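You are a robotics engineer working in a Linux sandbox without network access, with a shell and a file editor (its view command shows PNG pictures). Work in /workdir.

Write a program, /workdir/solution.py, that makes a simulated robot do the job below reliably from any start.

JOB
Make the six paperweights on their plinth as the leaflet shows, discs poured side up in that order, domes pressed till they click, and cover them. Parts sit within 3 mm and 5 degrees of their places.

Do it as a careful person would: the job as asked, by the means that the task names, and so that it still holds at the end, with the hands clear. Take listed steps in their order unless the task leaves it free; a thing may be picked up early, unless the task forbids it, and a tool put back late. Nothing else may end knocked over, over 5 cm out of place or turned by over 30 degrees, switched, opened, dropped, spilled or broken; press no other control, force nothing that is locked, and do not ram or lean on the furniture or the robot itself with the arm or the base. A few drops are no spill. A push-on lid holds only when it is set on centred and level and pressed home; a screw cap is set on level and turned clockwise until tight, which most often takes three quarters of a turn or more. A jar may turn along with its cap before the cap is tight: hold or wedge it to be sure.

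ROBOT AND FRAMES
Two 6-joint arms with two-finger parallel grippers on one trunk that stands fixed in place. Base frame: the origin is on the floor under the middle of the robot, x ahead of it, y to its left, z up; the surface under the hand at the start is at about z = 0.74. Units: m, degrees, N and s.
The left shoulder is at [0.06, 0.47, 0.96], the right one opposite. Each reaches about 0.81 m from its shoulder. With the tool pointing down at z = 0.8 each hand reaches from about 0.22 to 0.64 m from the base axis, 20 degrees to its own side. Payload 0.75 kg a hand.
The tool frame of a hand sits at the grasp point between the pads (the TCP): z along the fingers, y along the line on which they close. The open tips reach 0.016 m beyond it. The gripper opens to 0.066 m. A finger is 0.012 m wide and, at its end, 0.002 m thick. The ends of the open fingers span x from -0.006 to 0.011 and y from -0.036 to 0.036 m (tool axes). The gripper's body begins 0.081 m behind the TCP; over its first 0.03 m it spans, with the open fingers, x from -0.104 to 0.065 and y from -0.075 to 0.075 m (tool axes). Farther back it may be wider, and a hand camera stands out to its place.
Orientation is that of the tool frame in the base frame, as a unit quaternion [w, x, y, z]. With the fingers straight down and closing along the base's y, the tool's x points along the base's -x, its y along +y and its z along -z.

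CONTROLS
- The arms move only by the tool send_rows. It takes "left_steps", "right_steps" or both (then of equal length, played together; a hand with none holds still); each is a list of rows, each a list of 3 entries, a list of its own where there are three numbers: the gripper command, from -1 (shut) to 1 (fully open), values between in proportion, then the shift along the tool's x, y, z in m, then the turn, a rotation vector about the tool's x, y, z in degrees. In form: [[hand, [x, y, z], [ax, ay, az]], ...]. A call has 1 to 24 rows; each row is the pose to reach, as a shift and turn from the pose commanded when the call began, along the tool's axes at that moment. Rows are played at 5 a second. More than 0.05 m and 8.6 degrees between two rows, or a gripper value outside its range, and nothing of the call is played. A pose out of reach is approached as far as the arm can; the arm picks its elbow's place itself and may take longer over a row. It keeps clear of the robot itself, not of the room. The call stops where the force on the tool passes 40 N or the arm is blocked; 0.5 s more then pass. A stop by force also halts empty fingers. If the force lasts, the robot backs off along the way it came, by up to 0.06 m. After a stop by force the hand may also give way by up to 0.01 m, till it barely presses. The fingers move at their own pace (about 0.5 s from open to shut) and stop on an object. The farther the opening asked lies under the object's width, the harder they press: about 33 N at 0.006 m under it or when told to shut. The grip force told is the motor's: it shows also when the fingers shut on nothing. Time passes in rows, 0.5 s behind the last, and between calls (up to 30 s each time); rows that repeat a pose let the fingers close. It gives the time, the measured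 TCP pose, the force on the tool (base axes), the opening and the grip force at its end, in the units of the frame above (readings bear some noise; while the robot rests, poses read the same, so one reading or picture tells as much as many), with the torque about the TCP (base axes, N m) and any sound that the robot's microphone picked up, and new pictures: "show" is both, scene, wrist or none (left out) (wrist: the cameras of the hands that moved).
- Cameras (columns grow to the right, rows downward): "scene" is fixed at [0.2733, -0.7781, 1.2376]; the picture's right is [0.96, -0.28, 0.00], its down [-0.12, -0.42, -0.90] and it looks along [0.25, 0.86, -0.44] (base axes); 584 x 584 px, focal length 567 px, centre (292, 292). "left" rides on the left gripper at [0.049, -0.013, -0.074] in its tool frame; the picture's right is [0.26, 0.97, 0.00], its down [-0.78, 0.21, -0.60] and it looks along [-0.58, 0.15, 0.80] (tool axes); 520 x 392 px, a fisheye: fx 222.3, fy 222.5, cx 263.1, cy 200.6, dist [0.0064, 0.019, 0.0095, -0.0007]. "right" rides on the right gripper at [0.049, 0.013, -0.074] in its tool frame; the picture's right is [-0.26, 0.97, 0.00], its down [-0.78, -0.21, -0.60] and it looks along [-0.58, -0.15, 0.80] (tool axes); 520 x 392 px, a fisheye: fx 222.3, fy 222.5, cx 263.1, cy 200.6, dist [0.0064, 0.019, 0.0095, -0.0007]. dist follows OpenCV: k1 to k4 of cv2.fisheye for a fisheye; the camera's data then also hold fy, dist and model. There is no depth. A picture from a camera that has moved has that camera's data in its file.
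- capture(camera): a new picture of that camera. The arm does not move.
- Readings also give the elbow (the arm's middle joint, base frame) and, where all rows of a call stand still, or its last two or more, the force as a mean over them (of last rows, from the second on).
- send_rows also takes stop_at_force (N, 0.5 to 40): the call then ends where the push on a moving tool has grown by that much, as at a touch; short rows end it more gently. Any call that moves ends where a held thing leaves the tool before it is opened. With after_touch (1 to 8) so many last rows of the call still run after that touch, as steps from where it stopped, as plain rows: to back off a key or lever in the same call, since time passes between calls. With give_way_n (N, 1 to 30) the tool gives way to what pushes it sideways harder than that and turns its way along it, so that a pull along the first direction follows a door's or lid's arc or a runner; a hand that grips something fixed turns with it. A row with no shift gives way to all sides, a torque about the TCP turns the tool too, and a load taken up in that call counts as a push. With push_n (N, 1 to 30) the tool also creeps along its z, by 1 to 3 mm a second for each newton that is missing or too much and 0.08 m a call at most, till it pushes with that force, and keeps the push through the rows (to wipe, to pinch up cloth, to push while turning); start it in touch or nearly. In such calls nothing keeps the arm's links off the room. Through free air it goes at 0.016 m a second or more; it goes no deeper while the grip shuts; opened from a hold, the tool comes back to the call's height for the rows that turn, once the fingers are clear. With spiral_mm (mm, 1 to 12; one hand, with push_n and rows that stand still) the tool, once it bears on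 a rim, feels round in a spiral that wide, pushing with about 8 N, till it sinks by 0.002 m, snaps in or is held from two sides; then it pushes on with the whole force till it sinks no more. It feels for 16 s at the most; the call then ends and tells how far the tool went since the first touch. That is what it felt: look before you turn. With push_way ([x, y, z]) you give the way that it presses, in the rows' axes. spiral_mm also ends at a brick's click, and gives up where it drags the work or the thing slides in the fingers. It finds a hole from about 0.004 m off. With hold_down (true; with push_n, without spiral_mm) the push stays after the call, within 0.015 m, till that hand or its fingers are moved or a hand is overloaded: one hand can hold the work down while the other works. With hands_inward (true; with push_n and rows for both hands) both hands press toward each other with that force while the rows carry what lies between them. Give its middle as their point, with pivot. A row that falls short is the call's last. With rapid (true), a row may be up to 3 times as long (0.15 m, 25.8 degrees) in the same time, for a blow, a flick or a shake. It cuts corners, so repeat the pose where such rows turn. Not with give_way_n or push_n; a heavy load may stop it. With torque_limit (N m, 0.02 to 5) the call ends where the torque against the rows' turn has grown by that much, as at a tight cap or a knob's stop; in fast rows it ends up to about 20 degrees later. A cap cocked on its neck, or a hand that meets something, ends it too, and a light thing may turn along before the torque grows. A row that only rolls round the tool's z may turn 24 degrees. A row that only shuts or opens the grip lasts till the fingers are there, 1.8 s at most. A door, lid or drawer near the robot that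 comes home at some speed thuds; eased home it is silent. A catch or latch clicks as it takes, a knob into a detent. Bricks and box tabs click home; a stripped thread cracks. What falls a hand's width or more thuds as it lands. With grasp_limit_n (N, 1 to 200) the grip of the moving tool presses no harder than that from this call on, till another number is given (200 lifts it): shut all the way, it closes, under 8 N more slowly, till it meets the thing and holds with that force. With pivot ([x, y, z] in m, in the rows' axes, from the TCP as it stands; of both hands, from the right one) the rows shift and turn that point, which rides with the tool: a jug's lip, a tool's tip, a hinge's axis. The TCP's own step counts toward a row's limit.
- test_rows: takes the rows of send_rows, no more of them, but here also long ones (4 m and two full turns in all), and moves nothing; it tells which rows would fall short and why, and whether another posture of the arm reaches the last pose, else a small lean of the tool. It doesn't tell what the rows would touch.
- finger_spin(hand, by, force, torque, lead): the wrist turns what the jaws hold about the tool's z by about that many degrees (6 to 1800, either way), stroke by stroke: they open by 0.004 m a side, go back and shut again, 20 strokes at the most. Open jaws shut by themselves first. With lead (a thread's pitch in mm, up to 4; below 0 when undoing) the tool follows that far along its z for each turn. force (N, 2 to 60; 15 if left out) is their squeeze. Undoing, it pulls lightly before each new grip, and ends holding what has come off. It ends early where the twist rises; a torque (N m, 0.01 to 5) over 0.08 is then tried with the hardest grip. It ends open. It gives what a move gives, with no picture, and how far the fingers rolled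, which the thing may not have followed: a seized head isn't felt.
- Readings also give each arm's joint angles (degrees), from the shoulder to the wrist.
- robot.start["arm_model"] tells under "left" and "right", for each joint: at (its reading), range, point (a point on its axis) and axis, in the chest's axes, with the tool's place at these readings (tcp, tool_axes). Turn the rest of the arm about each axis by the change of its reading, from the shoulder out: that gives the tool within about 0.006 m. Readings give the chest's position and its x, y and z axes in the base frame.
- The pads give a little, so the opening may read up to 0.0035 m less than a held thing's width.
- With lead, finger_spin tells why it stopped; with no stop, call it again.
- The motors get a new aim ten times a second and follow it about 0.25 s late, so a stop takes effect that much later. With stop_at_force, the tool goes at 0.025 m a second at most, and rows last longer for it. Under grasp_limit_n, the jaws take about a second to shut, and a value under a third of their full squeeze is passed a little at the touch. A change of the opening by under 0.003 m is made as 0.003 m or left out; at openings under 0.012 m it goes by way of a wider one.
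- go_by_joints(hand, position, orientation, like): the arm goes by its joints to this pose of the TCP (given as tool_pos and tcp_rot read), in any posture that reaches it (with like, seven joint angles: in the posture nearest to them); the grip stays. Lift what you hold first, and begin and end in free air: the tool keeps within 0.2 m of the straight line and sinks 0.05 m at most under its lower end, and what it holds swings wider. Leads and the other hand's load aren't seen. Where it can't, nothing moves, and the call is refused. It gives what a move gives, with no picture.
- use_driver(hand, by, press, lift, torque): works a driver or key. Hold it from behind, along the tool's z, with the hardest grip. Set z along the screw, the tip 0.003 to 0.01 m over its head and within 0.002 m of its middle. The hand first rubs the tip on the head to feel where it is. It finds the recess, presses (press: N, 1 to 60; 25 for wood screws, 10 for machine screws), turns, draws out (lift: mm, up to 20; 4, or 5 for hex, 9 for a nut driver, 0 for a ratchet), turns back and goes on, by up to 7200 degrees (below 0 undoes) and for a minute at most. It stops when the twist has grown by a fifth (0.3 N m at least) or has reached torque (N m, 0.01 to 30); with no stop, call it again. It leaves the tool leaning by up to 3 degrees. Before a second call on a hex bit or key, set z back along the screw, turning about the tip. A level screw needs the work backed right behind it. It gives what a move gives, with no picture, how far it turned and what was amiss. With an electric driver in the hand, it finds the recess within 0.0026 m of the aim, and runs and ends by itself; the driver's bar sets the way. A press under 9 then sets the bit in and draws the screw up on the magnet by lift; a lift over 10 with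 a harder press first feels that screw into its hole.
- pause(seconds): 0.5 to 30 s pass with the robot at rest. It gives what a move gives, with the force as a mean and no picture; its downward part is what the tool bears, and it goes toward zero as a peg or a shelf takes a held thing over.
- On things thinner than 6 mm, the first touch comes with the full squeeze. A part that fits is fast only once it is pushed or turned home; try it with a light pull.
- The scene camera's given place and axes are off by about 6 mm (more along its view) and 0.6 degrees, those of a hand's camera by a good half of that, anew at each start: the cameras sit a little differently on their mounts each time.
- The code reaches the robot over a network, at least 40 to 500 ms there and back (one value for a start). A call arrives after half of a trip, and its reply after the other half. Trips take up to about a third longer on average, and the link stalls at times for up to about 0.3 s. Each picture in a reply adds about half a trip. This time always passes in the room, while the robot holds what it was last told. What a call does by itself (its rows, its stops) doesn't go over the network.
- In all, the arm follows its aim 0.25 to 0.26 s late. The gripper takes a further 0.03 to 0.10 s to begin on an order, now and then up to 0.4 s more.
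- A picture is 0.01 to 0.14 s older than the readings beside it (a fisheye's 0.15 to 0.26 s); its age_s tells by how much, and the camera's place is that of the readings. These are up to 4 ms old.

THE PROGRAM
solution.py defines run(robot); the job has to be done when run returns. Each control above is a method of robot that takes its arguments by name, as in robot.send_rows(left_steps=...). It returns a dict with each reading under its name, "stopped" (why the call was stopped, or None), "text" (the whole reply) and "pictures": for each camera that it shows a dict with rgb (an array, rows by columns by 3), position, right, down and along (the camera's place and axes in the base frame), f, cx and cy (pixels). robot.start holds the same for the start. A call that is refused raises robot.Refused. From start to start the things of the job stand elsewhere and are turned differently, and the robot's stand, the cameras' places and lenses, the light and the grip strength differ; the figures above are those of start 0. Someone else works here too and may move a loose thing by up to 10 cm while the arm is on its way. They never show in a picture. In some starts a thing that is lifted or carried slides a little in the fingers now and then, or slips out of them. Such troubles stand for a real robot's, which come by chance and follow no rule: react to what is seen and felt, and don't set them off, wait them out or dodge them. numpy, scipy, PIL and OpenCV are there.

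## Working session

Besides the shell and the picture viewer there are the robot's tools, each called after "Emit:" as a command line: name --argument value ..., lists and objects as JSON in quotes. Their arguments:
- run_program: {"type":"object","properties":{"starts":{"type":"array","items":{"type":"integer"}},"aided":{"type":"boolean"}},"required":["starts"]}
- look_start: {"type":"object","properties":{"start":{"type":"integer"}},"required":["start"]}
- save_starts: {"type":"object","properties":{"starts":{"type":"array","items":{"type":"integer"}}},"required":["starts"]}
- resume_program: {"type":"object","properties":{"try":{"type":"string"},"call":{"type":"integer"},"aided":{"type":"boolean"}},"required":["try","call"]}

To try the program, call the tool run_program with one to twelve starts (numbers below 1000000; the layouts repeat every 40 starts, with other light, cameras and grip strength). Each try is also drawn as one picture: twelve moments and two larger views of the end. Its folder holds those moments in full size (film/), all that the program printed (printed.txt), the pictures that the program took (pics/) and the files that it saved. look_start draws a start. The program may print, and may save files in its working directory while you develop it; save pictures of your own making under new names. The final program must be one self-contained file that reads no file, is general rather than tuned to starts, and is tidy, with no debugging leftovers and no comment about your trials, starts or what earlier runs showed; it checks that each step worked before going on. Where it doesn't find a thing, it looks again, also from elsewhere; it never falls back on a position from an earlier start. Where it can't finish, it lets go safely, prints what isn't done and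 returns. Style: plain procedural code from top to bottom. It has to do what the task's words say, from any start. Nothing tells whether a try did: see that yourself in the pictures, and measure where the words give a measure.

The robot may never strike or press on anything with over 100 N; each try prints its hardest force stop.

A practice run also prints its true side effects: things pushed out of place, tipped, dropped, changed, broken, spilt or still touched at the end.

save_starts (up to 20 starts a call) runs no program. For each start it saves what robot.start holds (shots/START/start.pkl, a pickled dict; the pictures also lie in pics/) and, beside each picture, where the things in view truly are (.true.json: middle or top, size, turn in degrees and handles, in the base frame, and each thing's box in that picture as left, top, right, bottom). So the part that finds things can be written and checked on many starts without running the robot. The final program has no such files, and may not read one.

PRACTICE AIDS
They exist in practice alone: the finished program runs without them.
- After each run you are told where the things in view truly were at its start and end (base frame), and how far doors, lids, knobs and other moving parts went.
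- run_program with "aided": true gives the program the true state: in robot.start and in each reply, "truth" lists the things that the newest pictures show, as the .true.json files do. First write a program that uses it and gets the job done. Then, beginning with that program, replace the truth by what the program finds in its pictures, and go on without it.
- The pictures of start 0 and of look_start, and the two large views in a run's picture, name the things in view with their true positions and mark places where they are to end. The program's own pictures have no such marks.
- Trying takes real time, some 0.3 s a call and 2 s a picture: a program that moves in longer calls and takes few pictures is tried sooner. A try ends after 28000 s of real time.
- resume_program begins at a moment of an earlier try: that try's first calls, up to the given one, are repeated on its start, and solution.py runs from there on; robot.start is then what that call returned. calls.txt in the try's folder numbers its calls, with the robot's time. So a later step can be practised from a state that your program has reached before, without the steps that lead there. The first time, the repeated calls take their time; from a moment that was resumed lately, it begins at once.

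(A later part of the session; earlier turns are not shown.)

```bash
cd /workdir; cat src/g_plinth_steps.py src/h_parts_steps.py
```

```text
# ---------------------------------------------------------------- step 1: the plinth

def find_plinth(robot, arm, job):
    """Look for the plinth, first where it was last seen, then all over the table's middle."""
    spots = [job['plinth'][0]] if 'plinth' in job else []
    spots += [np.array([x, y, PLATE_Z]) for x, y in ((0.52, 0.02), (0.42, 0.0), (0.56, 0.1), (0.56, -0.1), (0.34, 0.0))]
    for spot in spots:
        view = look_at(robot, arm, spot, 0.31, lean=12.0)
        if 'first_view' in arm and calibrate_eye(arm, [view, arm['first_view']]):
            del arm['first_view']
            view = view_of(robot, arm, view['reply'])
        fit = search_plinth(view, yaw_of(job['plinth'][1]) if 'plinth' in job else -90.0, job['made'])
        if fit:
            job['stand'] += 1
            record_sighting(arm, view, fit, job['stand'])
            job['plinth'] = calibrate_joints(arm)
            return
    raise Failed('the plinth was not found')


def sight_plinth(robot, arm, job, viewpoints):
    """Look at the plinth from several sides, to learn its place and the errors of the arm's joints."""
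    for distance, lean, roll in viewpoints:
        pos, rot = job['plinth']
        view = look_at(robot, arm, pos, distance, lean, roll, ahead=12.0)
        spread = np.vstack([spread_of([2, 2, 2], [0, 0, 0]), spread_of([0, 0, 0], [5, 5, 5])])
        fit = fit_plinth(view, pos, rot, spread, job['made'])
        note('sight', fit['quality'], fit['count'], (fit['pos'] - pos) / MM)  #DBG
        if fit['quality'] > 0.45 and fit['count'] > 80 and flat_distance(fit['pos'], pos) < 0.02:
            record_sighting(arm, view, fit, job['stand'])
            job['plinth'] = calibrate_joints(arm)
        else:
            find_plinth(robot, arm, job)


def choose_pinch(arm, pos, rot):
    """The tool pose that pinches the plate between two recesses: nearly upright, and in line with the pull."""
    bridges = [((x, 0), 0) for x in (-66, 0, 66)] + [((x, y), 90) for x in (-33, 33) for y in (-33, 33)]
    options = []
    for centre, yaw in bridges:
        tip = pos + rot @ np.r_[centre, 0] * MM - UP * RECESS_DEPTH
        roll = wrapped(yaw_of(rot) + yaw - bearing(arm, tip), 180)
        for lean in range(0, 41, 2):
            axes = gripping(arm, tip, roll, lean)
            tcp = tip - axes @ [PAD_X + 0.15 * MM * lean, 0, TIP]
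            if can_reach(arm, tcp + 0.006 * outward(arm, tcp), axes):
                options.append((lean + 0.05 * abs(roll) + 0.2 * abs(tip[1] - pos[1]) / MM, tcp, axes))
                break
    if not options:
        raise Failed('the plinth is out of reach')
    return min(options, key=lambda option: option[0])[1:]


def drag_plinth(robot, arm, job, goal):
    """Pinch the plinth and slide it toward a goal: straight back from between the boards, then sideways."""
    pos, rot = job['plinth']
    tcp, axes = choose_pinch(arm, pos, rot)
    view = view_of(robot, arm, travel(robot, arm, tcp + UP * 0.03, axes, 1.0, look=True, height=0.86))
    fit = fit_plinth(view, pos, rot, spread_of([1, 1, 1], [3, 3, 2]), job['made'])
    note('pinch', fit['quality'], fit['count'], (fit['pos'] - pos) / MM, attitude(arm, tcp, axes))  #DBG
    if fit['quality'] < 0.4:
        return
    tcp = fit['pos'] + fit['rot'] @ rot.T @ (tcp - pos)
    move(robot, arm, [(tcp + UP * 0.012, axes)], grip_for(0.046))
    move(robot, arm, [(tcp, axes)], stride=0.006, push=-2 * UP)
    set_opening(robot, arm, 0.0)
    start = tool_pose(arm)[0]
    lean = np.degrees(np.arccos(-axes[2, 2]))
    length = min(pos[0] - goal[0], 0.1) if lean > 9 else pos[0] - goal[0]
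    sideways = (goal[1] - pos[1]) * (lean <= 9)
    count, pull = int(np.ceil(max(abs(length), abs(sideways)) / 0.03)), 4.5
    for step in range(1, count + 2):
        if not 0.016 < arm['opening'] < 0.028:
            break
        share = min(1.0, step / count)
        to = start + [-length * share, sideways * np.clip(1 - (1 - share) * abs(length) / 0.06, 0, 1), 0]
        way = unit(at_height(to - tool_pose(arm)[0], 0))
        if step > count and flat_distance(to, tool_pose(arm)[0]) < 0.01:
            break
        move(robot, arm, [(to, axes)], stride=0.012, push=pull * way + UP)
        pull = float(np.clip(pull + 0.15 * (to - tool_pose(arm)[0]) @ way / MM, 0, 10))
        note('drag', (tool_pose(arm)[0] - start) / MM, pull, arm['opening'])  #DBG
    follow(robot, arm, [arm['joints']] * 3, push=0 * UP)
    set_opening(robot, arm, 0.04)
    now, axes = tool_pose(arm)
    job['plinth'] = (pos + at_height(now - start, 0), rot)
    move(robot, arm, [(now + UP * 0.04, axes)])


def plinth_goal(pos, rot):
    """Where both hands reach all of the plinth, which still stands wholly on the table."""
    return np.array([max(0.295, 0.197 + np.abs(rot[0, :2]) @ PLINTH_HALF), np.clip(pos[1], -0.008, 0.012)])


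def bring_plinth(robot, job):
    """Draw the plinth to the middle of the table's near side and calibrate both arms on it."""
    arm, other = job['arms']['left'], job['arms']['right']
    park(robot, other)
    find_plinth(robot, arm, job)
    if job['plinth'][0][1] < -0.015:
        arm, other = other, arm
        park(robot, other)
        find_plinth(robot, arm, job)
    sight_plinth(robot, arm, job, [(0.21, 0, 40), (0.21, 0, -40)])
    for attempt in range(8):
        pos, rot = job['plinth']
        if flat_distance(pos, plinth_goal(pos, rot)) < 0.012 + 0.002 * attempt:
            break
        drag_plinth(robot, arm, job, plinth_goal(pos, rot))
        find_plinth(robot, arm, job)
    else:
        raise Failed('the plinth could not be drawn within reach')
    job['plinth'] = (pos, rot if job['made'] else facing(rot, -90.0))
    job['stand'] += 1
    for hand in (arm, other):
        if hand is other:
            find_plinth(robot, hand, job)
        sight_plinth(robot, hand, job, [(0.19, 0, 55), (0.15, 0, 0), (0.19, 0, -55)])
        hand['plinth'] = job['plinth']
        park(robot, hand)


# ---------------------------------------------------------------- steps 2 to 4: taking a part

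def find_part(robot, arm, job, kind, name):
    """Look for a loose part, first where it was last seen. Gives it, and the places of the things around it."""
    side, lost = np.sign(arm['base'][1]), job.pop('last seen', None)
    placed = [part['pos'] for part in parts_on(*arm['plinth'], job['made']) if part['kind'] == kind]
    for spot in [lost] * (lost is not None) + [(x, side * y) for x, y in SEARCH_SPOTS[kind] + WIDER_SEARCH]:
        view = look_at(robot, arm, at_height(spot, RIMS[kind][3] - 0.01), 0.26, lean=4.0 if spot is lost else 8.0, ahead=8.0 * (spot is lost))
        fits = find_parts(view, np.add(spot[:2], 0.04 * outward(arm, at_height(spot, 0))[:2]), kind, arm['plinth'])
        note('survey', name, [(p['name'], p['pos'] / MM, p['quality']) for p in fits if p['quality'] > 0.25])  #DBG
        for fit in fits:
            fit['misses'] = sum(flat_distance(fit['pos'], pos) < 0.015 for pos in 2 * placed + job['mistaken'])
            nearness = 0 if kind == 'disc' else flat_distance(fit['pos'], lost if spot is lost else arm['base'])
            fit['cost'] = fit['misses'] + (not is_clear(fit)) + 3 * nearness - 2 * min(fit['quality'], CLEAR[kind] + 0.08)
        parts = [fit for fit in fits if fit['name'] == name and fit['misses'] < 2 and fit['quality'] > CLEAR[kind] - 0.12
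                 and flat_distance(fit['pos'], arm['base']) < 0.76 and flat_distance(fit['pos'], spot) < 0.16]
        for part in sorted(parts, key=lambda fit: fit['cost'])[:3]:
            if part['quality'] < CLEAR[kind] + 0.06:
                view = look_at(robot, arm, part['pos'], 0.17, lean=8.0)
                part = measure_part(view, kind, part['pos'], np.eye(3), 1.5 * part['doubt'], tries=20000)
                note('closer', part['name'], part['pos'] / MM, part['quality'], tilt_of(part['rot']))  #DBG
            if is_clear(part) and part['name'] == name:
                around = [fit['pos'] for fit in fits if fit['quality'] > 0.3 and flat_distance(fit['pos'], part['pos']) > 0.025]
                return dict(part, rot=part['rot'] if tilt_of(part['rot']) > 15 else np.eye(3)), around
            job['mistaken'].append(part['pos'])
    raise Failed(f'no loose {name} {"disc " * (kind == "disc")}was found')


def choose_grasp(arm, part, around, wanted_lean):
    """The tool's pose for taking a part: square to its sides, clear of its neighbours and near a wanted lean."""
    tilt, options = levelling(part['rot'][:, 2]).T, []
    for roll in range(-90, 91, 15):
        for lean in range(-20, 65, 2):
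            rot = tilt @ gripping(arm, part['pos'], roll, lean)
            height = TIP_HEIGHT[part['kind']] + (3.5 * np.cos(np.radians(lean)) + 4.5 * abs(np.sin(np.radians(lean)))) * MM
            pos = part['pos'] + tilt[:, 2] * height - rot @ [PAD_X, 0, TIP - 3.5 * MM]
            tips = [pos + rot @ [PAD_X, side * (WIDTH[part['kind']] / 2 + 10 * MM), TIP] for side in (-1, 1)]
            if can_reach(arm, pos + MM * outward(arm, pos), rot, 18.0):
                crowding = sum(max(0, 0.033 - flat_distance(tip, other)) for tip in tips for other in around) / MM
                banking = abs(tips[0][2] - tips[1][2]) / MM
                options.append((abs(lean - wanted_lean) + 0.06 * abs(roll) + 3 * crowding + 1.5 * banking, pos, rot))
    if not options:
        raise Setback(f'a {part["kind"]} is out of reach')
    return min(options, key=lambda option: option[0])[1:]


def take(robot, arm, job, part, around, wanted_lean):
    """Measure a part from close by, grip it by its sides and lift it."""
    kind, name = part['kind'], part['name']
    for _ in range(4):
        job['last seen'] = part['pos']
        job['mistaken'].append(part['pos'])
        pos, rot = choose_grasp(arm, part, around, wanted_lean)
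        above = within_reach(arm, pos + 0.03 * part['rot'][:, 2], rot)
        view = view_of(robot, arm, travel(robot, arm, above, rot, 1.0, look=True))
        fit = measure_part(view, kind, part['pos'], part['rot'], part['doubt'], tries=12000)
        note('hover', fit['name'], fit['quality'], fit['count'], (fit['pos'] - part['pos']) / MM, fit['pos'] / MM, 'tilt', tilt_of(fit['rot']), attitude(arm, pos, rot))  #DBG
        keep('hover', fit=fit)  #DBG
        if not is_clear(fit) or fit['name'] != name:
            raise Setback(f'the {kind} is not where it was seen')
        job['mistaken'].pop()
        fit['rot'] = fit['rot'] if tilt_of(fit['rot']) > 5 else np.eye(3)
        shift = fit['pos'] - part['pos']
        settled = flat_distance(shift, UP) < 6 * MM and abs(shift[2]) < 12 * MM and tilt_of(part['rot'].T @ fit['rot']) < 5
        pos, part = pos + shift, dict(fit, doubt=fit['doubt'] / 2)
        if settled:
            break
    move(robot, arm, [(pos + 9 * MM * part['rot'][:, 2], rot)], grip_for(WIDTH[kind] + 14 * MM), stride=0.012)
    settle(robot, arm, np.zeros(3), pos, (2.0, 2.5, 1.0 if kind == 'disc' else 1.5))
    set_opening(robot, arm, 0.0)
    now, axes = tool_pose(arm)
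    note('shut', axes.T @ (now - pos) / MM, arm['opening'] / MM, 'plan', axes.T @ (part['pos'] - now) / MM)  #DBG
    if not -4.5 * MM < arm['opening'] - WIDTH[kind] < 2 * MM:
        raise Setback(f'the {kind} was not gripped')
    arm['held'] = dict(kind=kind, pos=axes.T @ (part['pos'] - now) * [1, 0, 1], rot=axes.T @ part['rot'], width=arm['opening'])
    arm['clicked'] = False


def held_pose(arm):
    pos, rot = tool_pose(arm)
    return pos + rot @ arm['held']['pos'], rot @ arm['held']['rot']


def let_go(robot, arm):
    """Open the fingers, no farther than needed, and draw them clear."""
    opening, arm['held'] = min(arm['opening'] + 10 * MM, FULL_OPENING), None
    set_opening(robot, arm, opening)
    pos, rot = tool_pose(arm)
    move(robot, arm, [(within_reach(arm, pos + 0.02 * UP, rot), rot)], stride=0.01)


def put_aside(robot, arm, job):
    """Set the held part down on the bare table near the arm, from where it can be taken with a better grip."""
    held, spot = arm['held'], np.array([0.335, np.sign(arm['base'][1]) * 0.215, TABLE_Z])
    lean = min((lean for lean in range(-10, 30) if can_reach(arm, spot + 0.02 * UP, gripping(arm, spot, 0, lean), 17.0)),
               key=lambda lean: tilt_of(gripping(arm, spot, 0, lean) @ held['rot']))
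    rot = gripping(arm, spot, 0, lean)
    rim = WIDTH[held['kind']] / 2 * np.sin(np.radians(tilt_of(rot @ held['rot'])))
    pos = spot + rim * UP - rot @ held['pos']
    travel(robot, arm, pos + 0.012 * UP, rot)
    ease(robot, arm, np.zeros(3), pos - MM * UP, push=0 * UP)
    job['last seen'] = spot
    let_go(robot, arm)


# ---------------------------------------------------------------- steps 2 to 4: placing it

def seat_of(arm, job, kind, colour):
    """Where the middle of a part's underside belongs."""
    pos, rot = arm['plinth']
    return pos + rot @ job['feet'].get(colour, slot_centre(colour)) + (SEAT_HEIGHT[kind] - RECESS_DEPTH) * UP


def refit_plinth(view, arm, made):
    """Correct the plinth's pose, as this arm knows it, by a picture from close by."""
    fit = fit_plinth(view, *arm['plinth'], spread_of([0.5, 0.5, 0.8], [2.5, 2.5, 1.5]), made)
    note('   plinth', fit['quality'], fit['count'], (fit['pos'] - arm['plinth'][0]) / MM, 'tilt', tilt_of(fit['rot']))  #DBG
    DBG['plinth'] = fit  #DBG
    if fit['quality'] < 0.42 or fit['count'] < 30:
        raise PlinthMoved('the plinth is not where it was seen')
    arm['plinth'] = (fit['pos'], fit['rot'])


def sight_seat(robot, arm, job, colour, reply):
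    """Measure in one picture how the part sits in the fingers and where the plinth is. Gives the part's seat."""
    view, kind = view_of(robot, arm, reply), arm['held']['kind']
    pos, rot = view['tool_pos'], view['tool_rot']
    fit = fit_part(view, kind, *held_pose(arm), spread_of([1, 5, 0], [2, 0.7, 2], rot), masked=False)
    if fit['quality'] < CLEAR[kind] + 0.05:
        fit = fit_part(view, kind, *held_pose(arm), spread_of([2, 15, 0], [4, 1, 4], rot), tries=24000, masked=False)
    note('   held', fit['quality'], fit['count'], rot.T @ (fit['pos'] - pos) / MM, 'tilt', np.degrees(turn_of(levelling(fit['rot'][:, 2]))) @ rot)  #DBG
    arm['held'].update(pos=rot.T @ (fit['pos'] - pos), rot=rot.T @ fit['rot'])
    refit_plinth(view, arm, job['made'])
    note('gap', kind, colour, (fit['pos'] - seat_of(arm, job, kind, colour)) @ yawed(bearing(arm, fit['pos'])) / MM)  #DBG
    keep('gap', fits=[fit, DBG['plinth']])  #DBG
    return seat_of(arm, job, kind, colour)


def carrying_pose(arm, point, tipping):
    """The tool's pose that holds the middle of the part's underside at a point, its near edge tipped down."""
    rot = gripping(arm, point)
    rot = turn(np.radians(tipping) * np.cross(outward(arm, point), UP)) @ levelling(rot @ arm['held']['rot'][:, 2]) @ rot
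    return point - rot @ arm['held']['pos'], rot


def choose_tipping(arm, seat):
    """Whether the held part's near or far edge goes first: the one that leaves the hand leaning just a little."""
    options = []
    for tipping in (TIPPING, -TIPPING):
        pos, rot = carrying_pose(arm, seat + 0.02 * UP, tipping)
        if can_reach(arm, pos, rot, 17.0) and can_reach(arm, pos - 0.02 * UP, rot, 17.0) and tilt_of(-rot) < 23:
            options.append((abs(attitude(arm, pos, rot)[1] - 7), tipping))
    if not options:
        raise BadGrip(f'the {arm["held"]["kind"]} needs another grip')
    return min(options)[1]


def insert(robot, arm, job, colour):
    """Land the tipped part a little off its seat, and slide it till its low edge meets the seat's wall."""
    kind = arm['held']['kind']
    mouth = MOUTH_HEIGHT[kind] - SEAT_HEIGHT[kind]
    seat = seat_of(arm, job, kind, colour)
    for _ in range(3):
        tipping = choose_tipping(arm, seat)
        way = outward(arm, seat) * np.sign(tipping) * (1 if kind == 'dome' else -1)
        reply = travel(robot, arm, *carrying_pose(arm, seat - 3 * MM * way + (mouth + 22 * MM) * UP, tipping), look=True)
        seat = sight_seat(robot, arm, job, colour, reply)
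        if choose_tipping(arm, seat) != tipping:
            continue
        start = seat - 3 * MM * way + (mouth + 8 * MM) * UP
        move(robot, arm, [carrying_pose(arm, start, tipping)], stride=0.006)
        settle(robot, arm, arm['held']['pos'], start, (2.0, 1.2, 3.0))
        note('start', tipping, attitude(arm, *tool_pose(arm)), (held_pose(arm)[0] - seat) @ yawed(bearing(arm, seat)) / MM)  #DBG
        ease(robot, arm, arm['held']['pos'], at_height(start, seat[2] + mouth - 3 * MM), push=0 * UP)
        for stroke in (3, 5.5, 8):
            to = seat + stroke * MM * way + (mouth - (3 + stroke / 3 + (kind == 'dome')) * MM) * UP
            seat = sight_seat(robot, arm, job, colour, ease(robot, arm, arm['held']['pos'], to, look=True, push=0 * UP))
            pos, rot = held_pose(arm)
            depth = seat[2] + mouth - pos[2] + (kind != 'dome') * WIDTH[kind] / 2 * np.sin(np.radians(tilt_of(rot)))
            note('stroke', stroke, 'along', (pos - seat) @ way / MM, 'off', flat_distance(pos, seat) / MM, 'depth', depth / MM, 'tilt', tilt_of(rot))  #DBG
            if depth > 2.3 * MM and flat_distance(pos, seat) < 3.3 * MM and (pos - seat) @ way > 0:
                return
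            if (pos - seat) @ way > 2.5 * MM:
                break
    raise BadGrip(f'the {kind} does not go in')


def look_at_seat(robot, arm, job, kind, colour):
    """Fit the part at a seat from a little aside. Gives the fit, and whether it sits level and at its depth."""
    seat = seat_of(arm, job, kind, colour)
    pos = seat + 0.062 * UP + 0.012 * outward(arm, seat)
    view = view_of(robot, arm, travel(robot, arm, pos, pointing_down(arm, seat, 0, max(14, least_lean(arm, pos))), 1.0, look=True))
    made = dict(job['made'], **{colour: job['made'].get(colour, []) + [kind]})
    refit_plinth(view, arm, made)
    seat, rot = seat_of(arm, job, kind, colour), arm['plinth'][1]
    others = [part for part in parts_on(*arm['plinth'], made) if part['colour'] != colour]
    above = {'setting': RECESS_DEPTH, 'disc': 6.5 * MM, 'dome': -MM}[kind]
    level = fit_part(view, kind, seat, rot, spread_of([0, 0, 0], [1.2, 1.2, 0.5]), others, above)
    free = fit_part(view, kind, seat + 3 * MM * UP, rot, spread_of([7, 7, 0], [3, 3, 3]), others, above, tries=24000)
    fit = free if free['quality'] > level['quality'] + 0.04 else level
    fit.update(name=name_part(view, fit), doubt=2 * MM * unit(seat - view['pos']))
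    seated = (is_clear(fit) and flat_distance(fit['pos'], seat) < 3.3 * MM and fit['pos'][2] - seat[2] < SEATED[kind] * MM
              and tilt_of(rot.T @ fit['rot']) < (8 if kind == 'disc' else 4.5))
    note('placed', seated, kind, colour, fit['name'], *[(f['quality'], f['count'], rot.T @ (f['pos'] - seat) / MM, tilt_of(rot.T @ f['rot'])) for f in (level, free)])  #DBG
    keep('placed', fits=[fit, DBG['plinth']])  #DBG
    if seated and kind != 'dome':
        foot = arm['plinth'][0] + rot @ slot_centre(colour) - RECESS_DEPTH * UP
        setting = fit_part(view, 'filled' if kind == 'disc' else kind, foot, rot, spread_of([0, 0, 0], [1, 1, 0]), others, RECESS_DEPTH)
        job['feet'][colour] = at_height(rot.T @ (setting['pos'] - arm['plinth'][0]), 0)
    return fit, seated


def press_dome(robot, arm, dome):
    """Press on a dome's top with the shut fingertips, harder by steps, till it clicks."""
    top = dome['pos'] + 23.5 * MM * dome['rot'][:, 2]
    tips, rot = np.array([3.8 * MM, 0, TIP]), pointing_down(arm, top, 0, least_lean(arm, top + TIP * UP) + 3)
    move(robot, arm, [(top + 10 * MM * UP - rot @ tips, rot)], -1.0, stride=0.008)
    settle(robot, arm, tips, top + 5 * MM * UP, (1.5, 1.5, 3.0))
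    reply = ease(robot, arm, tips, top - 3 * MM * UP, push=0 * UP)
    for force in (6, 11, 16, 20, 24, 27):
        if arm['clicked'] or reply['stopped']:
            break
        reply = follow(robot, arm, [arm['joints']] * 4, push=-force * UP)
        note('press', force, (tool_pose(arm)[0] + tool_pose(arm)[1] @ tips - top) @ yawed(bearing(arm, top)) / MM, reply[arm['name'] + '_contact_force'])  #DBG
    follow(robot, arm, [arm['joints']] * 3, push=0 * UP)


def add_part(robot, arm, job, kind, colour):
    """Fetch a part and put it in its place; after a setback, go on from how things then stand."""
    name = colour if kind == 'disc' else kind
    job['mistaken'], trouble, at_seat, stray = [], None, False, None
    for _ in range(10):
        note('=====', kind, colour)  #DBG
        keep('state', job=job, kind=kind, colour=colour, call=DBG['call'])  #DBG
        try:
            if isinstance(trouble, PlinthMoved):
                follow_plinth(robot, arm, job)
            if isinstance(trouble, BadGrip):
                put_aside(robot, arm, job)
            seat, trouble = seat_of(arm, job, kind, colour), None
            if not at_seat:
                if not arm['held']:
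                    placed = [part['pos'] for part in parts_on(*arm['plinth'], job['made']) if part['colour'] != colour]
                    part, around = (stray, placed) if stray else find_part(robot, arm, job, kind, name)
                    stray = None
                    take(robot, arm, job, part, around, max(0, least_lean(arm, seat + 0.015 * UP) - 6))
                insert(robot, arm, job, colour)
                at_seat = True
                let_go(robot, arm)
            for _ in range(2):
                fit, seated = look_at_seat(robot, arm, job, kind, colour)
                if seated and kind == 'dome' and not arm['clicked']:
                    press_dome(robot, arm, fit)
                if seated and fit['name'] == name and (kind != 'dome' or arm['clicked']):
                    job['made'].setdefault(colour, []).append(kind)
                    job.pop('last seen', None)
                    return
            job['last seen'], at_seat, stray = seat, False, fit if is_clear(fit) and fit['name'] == name else None
        except Slipped as slip:
            note('SLIP', tool_pose(arm)[0] / MM)  #DBG
            trouble, job['last seen'] = slip, tool_pose(arm)[0]
            at_seat = flat_distance(job['last seen'], seat_of(arm, job, kind, colour)) < 0.02
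        except Setback as setback:
            note('SETBACK', setback)  #DBG
            trouble = setback
    raise Failed(f'the {kind} of the {colour} paperweight could not be placed')


def follow_plinth(robot, arm, job):
    """Find the plinth anew, and draw it back if it has left the place that both hands reach."""
    if arm['held'] and arm['held']['kind'] == 'knob':
        set_cover_aside(robot, arm, job)
    find_plinth(robot, arm, job)
    arm['plinth'] = job['plinth']
    if flat_distance(job['plinth'][0], plinth_goal(*job['plinth'])) > 0.04:
        if arm['held']:
            put_aside(robot, arm, job)
        bring_plinth(robot, job)
```

```bash
cd /workdir; cat src/i_cover.py src/j_run.py; cat dev/lib.py dev/dbg.py dev/res.py dev/sum.sh dev/lg.sh dev/sh.py dev/build.py
```

```text
# ---------------------------------------------------------------- step 5: the cover

def fit_walls(view, pos, rot, spread, tries=12000):
    """Fit the cover's upper edges, from the middle of its knob's underside. They show as faint steps in tint and shade."""
    edges = np.vstack([box_edges(COVER_HALF, COVER_HEIGHT - KNOB_Z, (70, 48)),
                       box_edges(COVER_HALF - COVER_WALL, COVER_HEIGHT - COVER_WALL - KNOB_Z, (24, 16))])
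    image = np.dstack([70 * warmth(view['image']), 40 * np.log(view['image'].mean(2) + 8)]).astype(np.float32)
    return fit_edges(view, lambda *_: edges, pos, rot, spread, image, faint=0.6, tries=tries)


def measure_cover(robot, arm, pos, yaws):
    """Look down on the standing cover, and fit its knob and then its walls, trying each of the yaws."""
    view = look_at(robot, arm, pos, 0.15, lean=3.0, ahead=8.0)
    knob = measure_part(view, 'knob', pos, np.eye(3), 3 * MM * unit(pos - view['pos']))
    for tilt, tries in ((1.5, 6000), (8, 40000)):
        fits = [fit_walls(view, knob['pos'], yawed(yaw), spread_of([tilt, tilt, 4], [0.5, 0.5, 0.5]), tries) for yaw in yaws]
        walls = max(fits, key=lambda fit: fit['quality'] * (fit['count'] > 50))
        if walls['quality'] > 0.45:
            break
    note('cover', knob['name'], knob['quality'], knob['pos'] / MM, knob.get('tone'), yaw_of(walls['rot']), tilt_of(walls['rot']), walls['count'], [f['quality'] for f in fits])  #DBG
    keep('fit', fits=[walls, knob])  #DBG
    if not is_clear(knob) or walls['quality'] < 0.4:
        raise Setback('the cover is not where it was seen')
    return dict(knob, pos=(knob['pos'] + walls['pos']) / 2, rot=walls['rot']), view


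def sight_cover(robot, arm, reply):
    """Measure how the cover hangs in the fingers. Gives the picture."""
    view = view_of(robot, arm, reply)
    pos, rot = view['tool_pos'], view['tool_rot']
    knob = fit_part(view, 'knob', *held_pose(arm), spread_of([0, 0, 0], [1.5, 0.6, 1.5], rot), masked=False)
    walls = fit_walls(view, knob['pos'], knob['rot'], spread_of([0.7, 1.5, 1.0], [0.3, 0.3, 0.3], rot))
    if walls['quality'] < 0.45:
        walls = fit_walls(view, knob['pos'], knob['rot'], spread_of([3, 7, 5], [0.3, 0.3, 0.3], rot), tries=40000)
    note('   hangs', knob['quality'], walls['quality'], walls['count'], rot.T @ (knob['pos'] - pos) / MM, np.degrees(turn_of(knob['rot'].T @ walls['rot'])))  #DBG
    DBG['cover'] = [walls, knob]  #DBG
    keep('fit', fits=DBG['cover'])  #DBG
    arm['held'].update(pos=rot.T @ (knob['pos'] - pos), rot=rot.T @ (walls if walls['quality'] > 0.4 else knob)['rot'])
    return view


def holding_pose(arm, pos, rot):
    """The tool's pose that puts what it holds at a pose."""
    axes = rot @ arm['held']['rot'].T
    return pos - axes @ arm['held']['pos'], axes


def cover_seat(arm, yaw):
    """The pose that the cover has on the plinth's ledge, in the turn nearer to a yaw."""
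    pos, rot = arm['plinth']
    return pos + (KNOB_Z - LEDGE_DEPTH) * rot[:, 2], facing(rot, yaw)


def is_over_plate(arm, pos, rot, height):
    """Whether the cover's walls go round the plate, with no corner more than a height over the ledge."""
    seat, axes = cover_seat(arm, yaw_of(rot))
    corners = np.array([np.r_[(COVER_HALF - COVER_WALL) * (x, y), -KNOB_Z] for x in (-1, 1) for y in (-1, 1)])
    feet = (corners @ rot.T + pos - seat) @ axes
    note('   misfit', axes.T @ (pos - seat) / MM, np.degrees(turn_of(axes.T @ rot)), (PLATE_HALF - np.abs(feet[:, :2])).max() / MM, (feet[:, 2] + KNOB_Z) / MM)  #DBG
    return (PLATE_HALF - np.abs(feet[:, :2])).max() < 1.5 * MM and feet[:, 2].max() + KNOB_Z < height


def draw_cover_nearer(robot, arm, job):
    """Set the cover down a little nearer, where the hand can take it with less lean."""
    pos, rot = held_pose(arm)
    job['last seen'] = pos - 0.042 * unit(np.array([1.0, 0, 0]) + 0.5 * outward(arm, pos))
    move(robot, arm, [holding_pose(arm, place + 0.008 * UP, rot) for place in (pos, job['last seen'])], stride=0.012)
    ease(robot, arm, arm['held']['pos'], job['last seen'] - 2 * MM * UP, push=-COVER_WEIGHT * UP)
    let_go(robot, arm)


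def set_cover_aside(robot, arm, job):
    """Take the cover back to where it stood, and let go of it there."""
    pos, rot = held_pose(arm)
    home, axes = job['cover stood']
    high = PLATE_Z + KNOB_Z + 0.046
    axes = facing(axes, yaw_of(rot) + bearing(arm, home) - bearing(arm, pos))
    move(robot, arm, [holding_pose(arm, at_height(pos, high), rot), holding_pose(arm, at_height(home, high), axes),
                      holding_pose(arm, home + 0.008 * UP, axes)], stride=0.02)
    ease(robot, arm, arm['held']['pos'], home - 2 * MM * UP, push=-COVER_WEIGHT * UP)
    job['last seen'] = home
    let_go(robot, arm)


def carry_cover(robot, arm, job):
    """Lift the cover, draw it in, and take it over the plinth, keeping it level."""
    pos, rot = held_pose(arm)
    seat, axes = cover_seat(arm, yaw_of(rot) + bearing(arm, arm['plinth'][0]) - bearing(arm, pos))
    if flat_distance(pos, seat) < 8 * MM and abs(yaw_of(rot.T @ axes)) < 4:
        return
    high, rot = seat[2] + 0.056, levelling(rot[:, 2]) @ rot
    inside = at_height(pos, high) - max(0.0, flat_distance(pos, arm['base']) - 0.6) * outward(arm, pos)
    lifted, tool = holding_pose(arm, at_height(pos, high), rot)
    move(robot, arm, [(within_reach(arm, lifted, tool), tool), holding_pose(arm, inside, rot)], stride=0.015)
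    sight_cover_seat(robot, arm, job, move(robot, arm, [holding_pose(arm, at_height(seat, high), axes)], look=True, stride=0.02))


def sight_cover_seat(robot, arm, job, reply):
    """Measure the held cover and the plinth under it in one picture. Gives the cover's seat."""
    refit_plinth(sight_cover(robot, arm, reply), arm, job['made'])
    keep('fit', fits=DBG['cover'] + [DBG['plinth']])  #DBG
    return cover_seat(arm, yaw_of(held_pose(arm)[1]))


def lower_cover(robot, arm, job):
    """Line the cover up just over the plate and lower it; slide it to and fro if a wall comes to rest on the plate."""
    seat, axes = cover_seat(arm, yaw_of(held_pose(arm)[1]))
    for _ in range(4):
        for _ in range(4):
            reply = move(robot, arm, [holding_pose(arm, seat + (LEDGE_DEPTH + 8 * MM) * UP, axes)], look=True, stride=0.008)
            seat, axes = sight_cover_seat(robot, arm, job, reply)
            twist = np.degrees(turn_of(axes.T @ held_pose(arm)[1]))
            note('twist', twist, (held_pose(arm)[0] - seat) @ yawed(bearing(arm, seat)) / MM)  #DBG
            if abs(twist[2]) < 0.35 and np.hypot(*twist[:2]) < 1.0 and flat_distance(held_pose(arm)[0], seat) < 4 * MM:
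                break
        foot = arm['held']['pos'] - KNOB_Z * arm['held']['rot'][:, 2]
        settle(robot, arm, foot, seat - KNOB_Z * axes[:, 2] + (LEDGE_DEPTH + 4.5 * MM) * UP, (0.9, 0.6, 2.0))
        way, beyond = outward(arm, seat), 0.7 * MM
        for _ in range(3):
            to = seat - KNOB_Z * axes[:, 2] + (LEDGE_DEPTH - 5 * MM) * UP - beyond * way
            seat, axes = sight_cover_seat(robot, arm, job, ease(robot, arm, foot, to, look=True, push=0 * UP))
            pos, rot = held_pose(arm)
            beyond = np.clip((pos - KNOB_Z * rot[:, 2] - seat + KNOB_Z * axes[:, 2]) @ way, -2 * MM, 2 * MM)
            if is_over_plate(arm, pos, rot, LEDGE_DEPTH - 1.5 * MM):
                ease(robot, arm, foot, seat - KNOB_Z * axes[:, 2] - 2 * MM * UP - 0.7 * MM * way, push=-COVER_WEIGHT * UP)
                note('down', (held_pose(arm)[0] - seat) / MM)  #DBG
                return


def add_cover(robot, arm, job):
    """Set the cover on the plinth's ledge, and take it up again as long as it does not sit there."""
    job['mistaken'], trouble, cover, drawn = [], None, None, False
    for _ in range(8):
        note('===== cover')  #DBG
        try:
            if isinstance(trouble, PlinthMoved):
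                follow_plinth(robot, arm, job)
            trouble = None
            if not arm['held']:
                if cover is None:
                    knob = find_part(robot, arm, job, 'knob', 'knob')[0]
                    job['mistaken'].append(knob['pos'])
                    cover = measure_cover(robot, arm, knob['pos'], range(0, 180, 10))[0]
                    job['mistaken'].pop()
                knob, rot, cover = dict(cover, rot=np.eye(3)), cover['rot'], None
                take(robot, arm, job, knob, [], 0)
                arm['held']['rot'] = tool_pose(arm)[1].T @ rot
                if 'cover stood' not in job or flat_distance(held_pose(arm)[0], arm['plinth'][0]) > 0.25:
                    job['cover stood'] = held_pose(arm)
                if attitude(arm, *tool_pose(arm))[1] > 25 and not drawn:
                    draw_cover_nearer(robot, arm, job)
                    drawn = True
                    continue
                sight_cover(robot, arm, dict(pictures={}))
            carry_cover(robot, arm, job)
            lower_cover(robot, arm, job)
            job['last seen'], rot = held_pose(arm)
            let_go(robot, arm)
            cover, view = measure_cover(robot, arm, job['last seen'], [yaw_of(rot)])
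            refit_plinth(view, arm, job['made'])
            keep('fit', fits=[DBG['plinth']])  #DBG
            if is_over_plate(arm, cover['pos'], cover['rot'], 3.5 * MM):
                return
        except Setback as setback:
            note('SETBACK', setback)  #DBG
            trouble = setback
            if isinstance(setback, Slipped):
                job['last seen'] = tool_pose(arm)[0]
    raise Failed('the cover does not sit on the plinth')


# ---------------------------------------------------------------- the job

def persist(step, *arguments):
    """Do a step, and do it anew after a setback."""
    for _ in range(3):
        try:
            return step(*arguments)
        except Setback as setback:
            note('SETBACK', setback)  #DBG
            trouble = setback
    raise Failed(str(trouble))


def withdraw(robot, arm, job):
    """Set down what the hand still holds, and take the hand clear of the work."""
    if arm['held'] and arm['held']['kind'] == 'knob':
        set_cover_aside(robot, arm, job)
    elif arm['held']:
        put_aside(robot, arm, job)
    park(robot, arm)


def run(robot):
    arms = {name: make_arm(robot.start, name) for name in ('left', 'right')}
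    for name, arm in arms.items():
        arm['first_view'] = make_view(arm, robot.start['pictures'][name])
    job = dict(arms=arms, stand=0, made={}, feet={})
    parts = [(kind, colour) for kind in ('setting', 'disc', 'dome') for colour in PLACES]
    try:
        persist(bring_plinth, robot, job)
        for kind, colour in parts:
            arm = arms['right' if kind == 'disc' else 'left']
            add_part(robot, arm, job, kind, colour)
            if all(kind in job['made'].get(other, []) for other in PLACES):
                persist(park, robot, arm)
        keep('state', job=job, kind='cover', colour='', call=DBG['call'])  #DBG
        add_cover(robot, arms['right'], job)
    except (Failed, robot.Refused) as reason:
        missing = [f'{colour} {kind}' for kind, colour in parts if kind not in job['made'].get(colour, [])]
        print(f'Stopped: {reason}. Not done: {", ".join(missing + ["cover"])}.')
    for arm in arms.values():
        try:
            persist(withdraw, robot, arm, job)
        except (Failed, robot.Refused) as reason:
            print(f'The {arm["name"]} hand is not clear: {reason}.')
# offline loader: the program's sources as one namespace, and helpers to look at fits
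import glob,pickle,json,sys,os,time
for _f in sorted(glob.glob('/workdir/src/*.py')): exec(compile(open(_f).read(),_f,'exec'))
np.set_printoptions(precision=2,suppress=True,linewidth=200)
def old_run(name):
    return pickle.load(open(f'/workdir/runs/{name}/log.pkl','rb'))
def overlay(view,fits,S=3,box=None,text='',size=None):
    im=np.clip(view['image'],0,255).astype(np.uint8)
    px=[project(view,f['edges'][:,:3]@f['rot'].T+f['pos']) for f in fits if f and 'edges' in f]
    if box is None: box=(0,0,520,392)
    elif np.isscalar(box):
        c=((px[0].max(0)+px[0].min(0))/2).astype(int) if px else (260,196)
        x0=int(np.clip(c[0]-box,0,520-2*box)); y0=int(np.clip(c[1]-box,0,392-2*box)); box=(x0,y0,x0+2*box,y0+2*box)
    x0,y0,x1,y1=box
    im=cv2.resize(im[y0:y1,x0:x1],None,fx=S,fy=S,interpolation=cv2.INTER_CUBIC)
    for p,col in zip(px,[(255,0,0),(0,200,0),(0,80,255),(255,0,255),(0,255,255),(255,255,0)]*5):
        for u in (p-[x0,y0]+0.5)*S: cv2.circle(im,(int(u[0]),int(u[1])),1,col,-1)
    im=im[::-1,::-1].copy(); cv2.putText(im,str(text),(3,14),0,0.5,(0,255,255),1); return im
def sheet(ims,nc,out='/workdir/v/a.png'):
    h=max(i.shape[0] for i in ims); w=max(i.shape[1] for i in ims)
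    ims=[np.pad(i,((0,h-i.shape[0]),(0,w-i.shape[1]),(0,0))) for i in ims]
    while len(ims)%nc: ims.append(ims[0]*0)
    cv2.imwrite(out,np.vstack([np.hstack(ims[i:i+nc]) for i in range(0,len(ims),nc)])[:,:,::-1])
def note(*a): print(*a)
def keep(*a,**k): pass
def load_run(name):
    d=glob.glob(f'/workdir/runs/{name}*')[0]; V={}; K=[]
    with open(d+'/views.pkl','rb') as f:
        while True:
            try: e=pickle.load(f)
            except Exception: break
            if 'tag' in e: K.append(e)
            else: V[e['n']]=e
    return V,K
def get_view(e):
    v=make_view(e['arm'],dict(e['picture'],rgb=cv2.imdecode(e['picture']['rgb'],1))); v['truth']=e['truth']; v['arm']=e['arm']; return v
DBG={}
def sub(f,a,b):
    f='/workdir/src/'+f if not f.startswith('/') else f
    f=glob.glob(f+'*')[0]; s=open(f).read(); assert a in s,(f,a); open(f,'w').write(s.replace(a,b))

import pickle, os, time
np.set_printoptions(precision=2, suppress=True, linewidth=220)
DBG = dict(log=open('log.txt', 'w'), views=open('views.pkl', 'wb'), n=0, call=0, truth=[], tag='')
def fmt(x):
    if isinstance(x, (float, np.floating)): return '%.3g' % x if abs(x) < 1 else '%.1f' % x
    if isinstance(x, (tuple, list)): return '(' + ' '.join(fmt(y) for y in x) + ')'
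    if isinstance(x, np.ndarray) and x.ndim == 1: return '[' + ' '.join('%.2f' % y if abs(y) < 10 else '%.1f' % y for y in x) + ']'
    return str(x)
def note(*a): print('c%d v%d' % (DBG['call'], DBG['n'] - 1), *[fmt(x) for x in a], file=DBG['log'], flush=True)
def trace(arm, reply):
    DBG['call'] += 1
    DBG['truth'] = reply.get('truth', DBG['truth'])
    extra = [l for l in reply['text'].split('\n') if not l.strip().startswith(('left', 'right', 'chest', 'clock', 'stops so far')) and l.strip() and 'picture' not in l and len(l) < 300]
    if reply['stopped'] or extra: note('REPLY', reply['stopped'], extra, reply[arm['name'] + '_contact_force'])
def keep_view(arm, view, picture, reply):
    if DBG.get('last') is picture: DBG['n'] -= 1
    DBG['last'] = picture
    light = {k: v for k, v in arm.items() if k not in ('first_view', 'sightings')}
    pic = dict(picture, rgb=cv2.imencode('.png', picture['rgb'])[1])
    pickle.dump(dict(n=DBG['n'], call=DBG['call'], arm=light, picture=pic, truth=reply.get('truth'), clock=reply.get('clock')), DBG['views']); DBG['views'].flush()
    DBG['n'] += 1
def keep(tag, **things):
    pickle.dump(dict(tag=tag, n=DBG['n'] - 1, **things), DBG['views']); DBG['views'].flush()
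def resume(robot,name,call):
    with open('/workdir/runs/%s/views.pkl'%name,'rb') as f:
        while True:
            e=pickle.load(f)
            if e.get('tag')=='state' and e['call']==call: break
    DBG['call']=call; job=e['job']
    if 'arms' not in job: job['arms']=e['arms']
    for a in job['arms'].values(): read_arm(a,robot.start); a.setdefault('clicked',False)
    if 'feet' not in job: job['feet']={c:at_height(m['setting'],0) for c,m in job['made'].items()}; job['made']={c:list(m) for c,m in job['made'].items()}
    return job
#!/bin/bash
# sum.sh run : setbacks and oddities
for d in /workdir/runs/$1*; do echo "== $d"; grep "SETBACK\|SLIP\|placed False\|closer\|REPLY [^N]\|misfit\|search" $d/log.txt | sed 's/(the readings are.*pose//; s/-\?[0-9.]*e-[01][0-9]/0/g' | cut -c1-${W:-170}; done
#!/bin/bash
# lg.sh run [from-pattern] : short log
f=$(ls -d /workdir/runs/$1*|head -1)/log.txt
grep -v "miss\|  held\|  plinth\|survey\|  foot\|gap \|grasp\|shut\|REPLY None (stops so far" $f | sed 's/(the readings are.*pose//; s/-\?[0-9.]*e-1[0-9]/0/' | cut -c1-${W:-150} | sed -n "/${2:-.}/,\$p"
# sh.py run half nc n1 n2 ... : sheet of views with their fits
exec(open('/workdir/dev/lib.py').read())
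V,K=load_run(sys.argv[1]); half=int(sys.argv[2]); ims=[]
for n in map(int,sys.argv[4:]):
    fits=[]
    for k in K:
        if k['n']==n and k['tag'] in('gap','placed','hover','fit'): fits=k.get('fits') or [k['fit']]
    ims.append(overlay(get_view(V[n]),fits,S=max(1,round(170/half)) if half else 1,box=half or None,text=n))
sheet(ims,int(sys.argv[3]))
# build.py [final | extra files...]: src/*.py -> solution.py
import sys,glob,re
src=''.join(open(f).read() for f in sorted(glob.glob('/workdir/src/*.py')))
if sys.argv[1:]==['final']:
    src=''.join(l for l in src.splitlines(True) if '#DBG' not in l)
else:
    src+=open('/workdir/dev/dbg.py').read()+''.join(open(f).read() for f in sys.argv[1:])
src=re.sub(r'\n{4,}','\n\n\n',src).rstrip()+'\n'
compile(src,'solution.py','exec'); open('/workdir/solution.py','w').write(src); print(src.count('\n'),'lines')
```

```bash
cd /workdir; grep -n "" runs/021_start3/log.txt | sed -n '/===== cover/,$p' | grep -v miss | cut -c1-330 | head -60; python3 dev/sh.py 021_start3 0 3 159 160 161 162 163 164
```

```text
859:c465 v158 ===== cover
861:c466 v159 survey knob ((knob [720.0 -288.4 799.2] 0.42))
863:c467 v160 closer knob [729.0 -287.5 788.7] 0.362 0.299
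865:c468 v161 survey knob ((knob [721.9 -289.0 796.8] 0.406))
867:c469 v162 closer knob [726.3 -288.3 793.5] 0.365 0.368
869:c470 v163 survey knob ((knob [717.2 -288.7 795.7] 0.4))
871:c471 v164 survey knob ((knob [266.8 -72.0 815.9] 0.506) (knob [321.2 -71.3 813.2] 0.459))
873:c472 v165 survey knob ()
875:c473 v166 survey knob ()
877:c474 v167 survey knob ()
879:c475 v168 survey knob ((knob [249.0 -133.0 808.5] 0.435))
881:c476 v169 survey knob ()
883:c477 v170 survey knob ()
```

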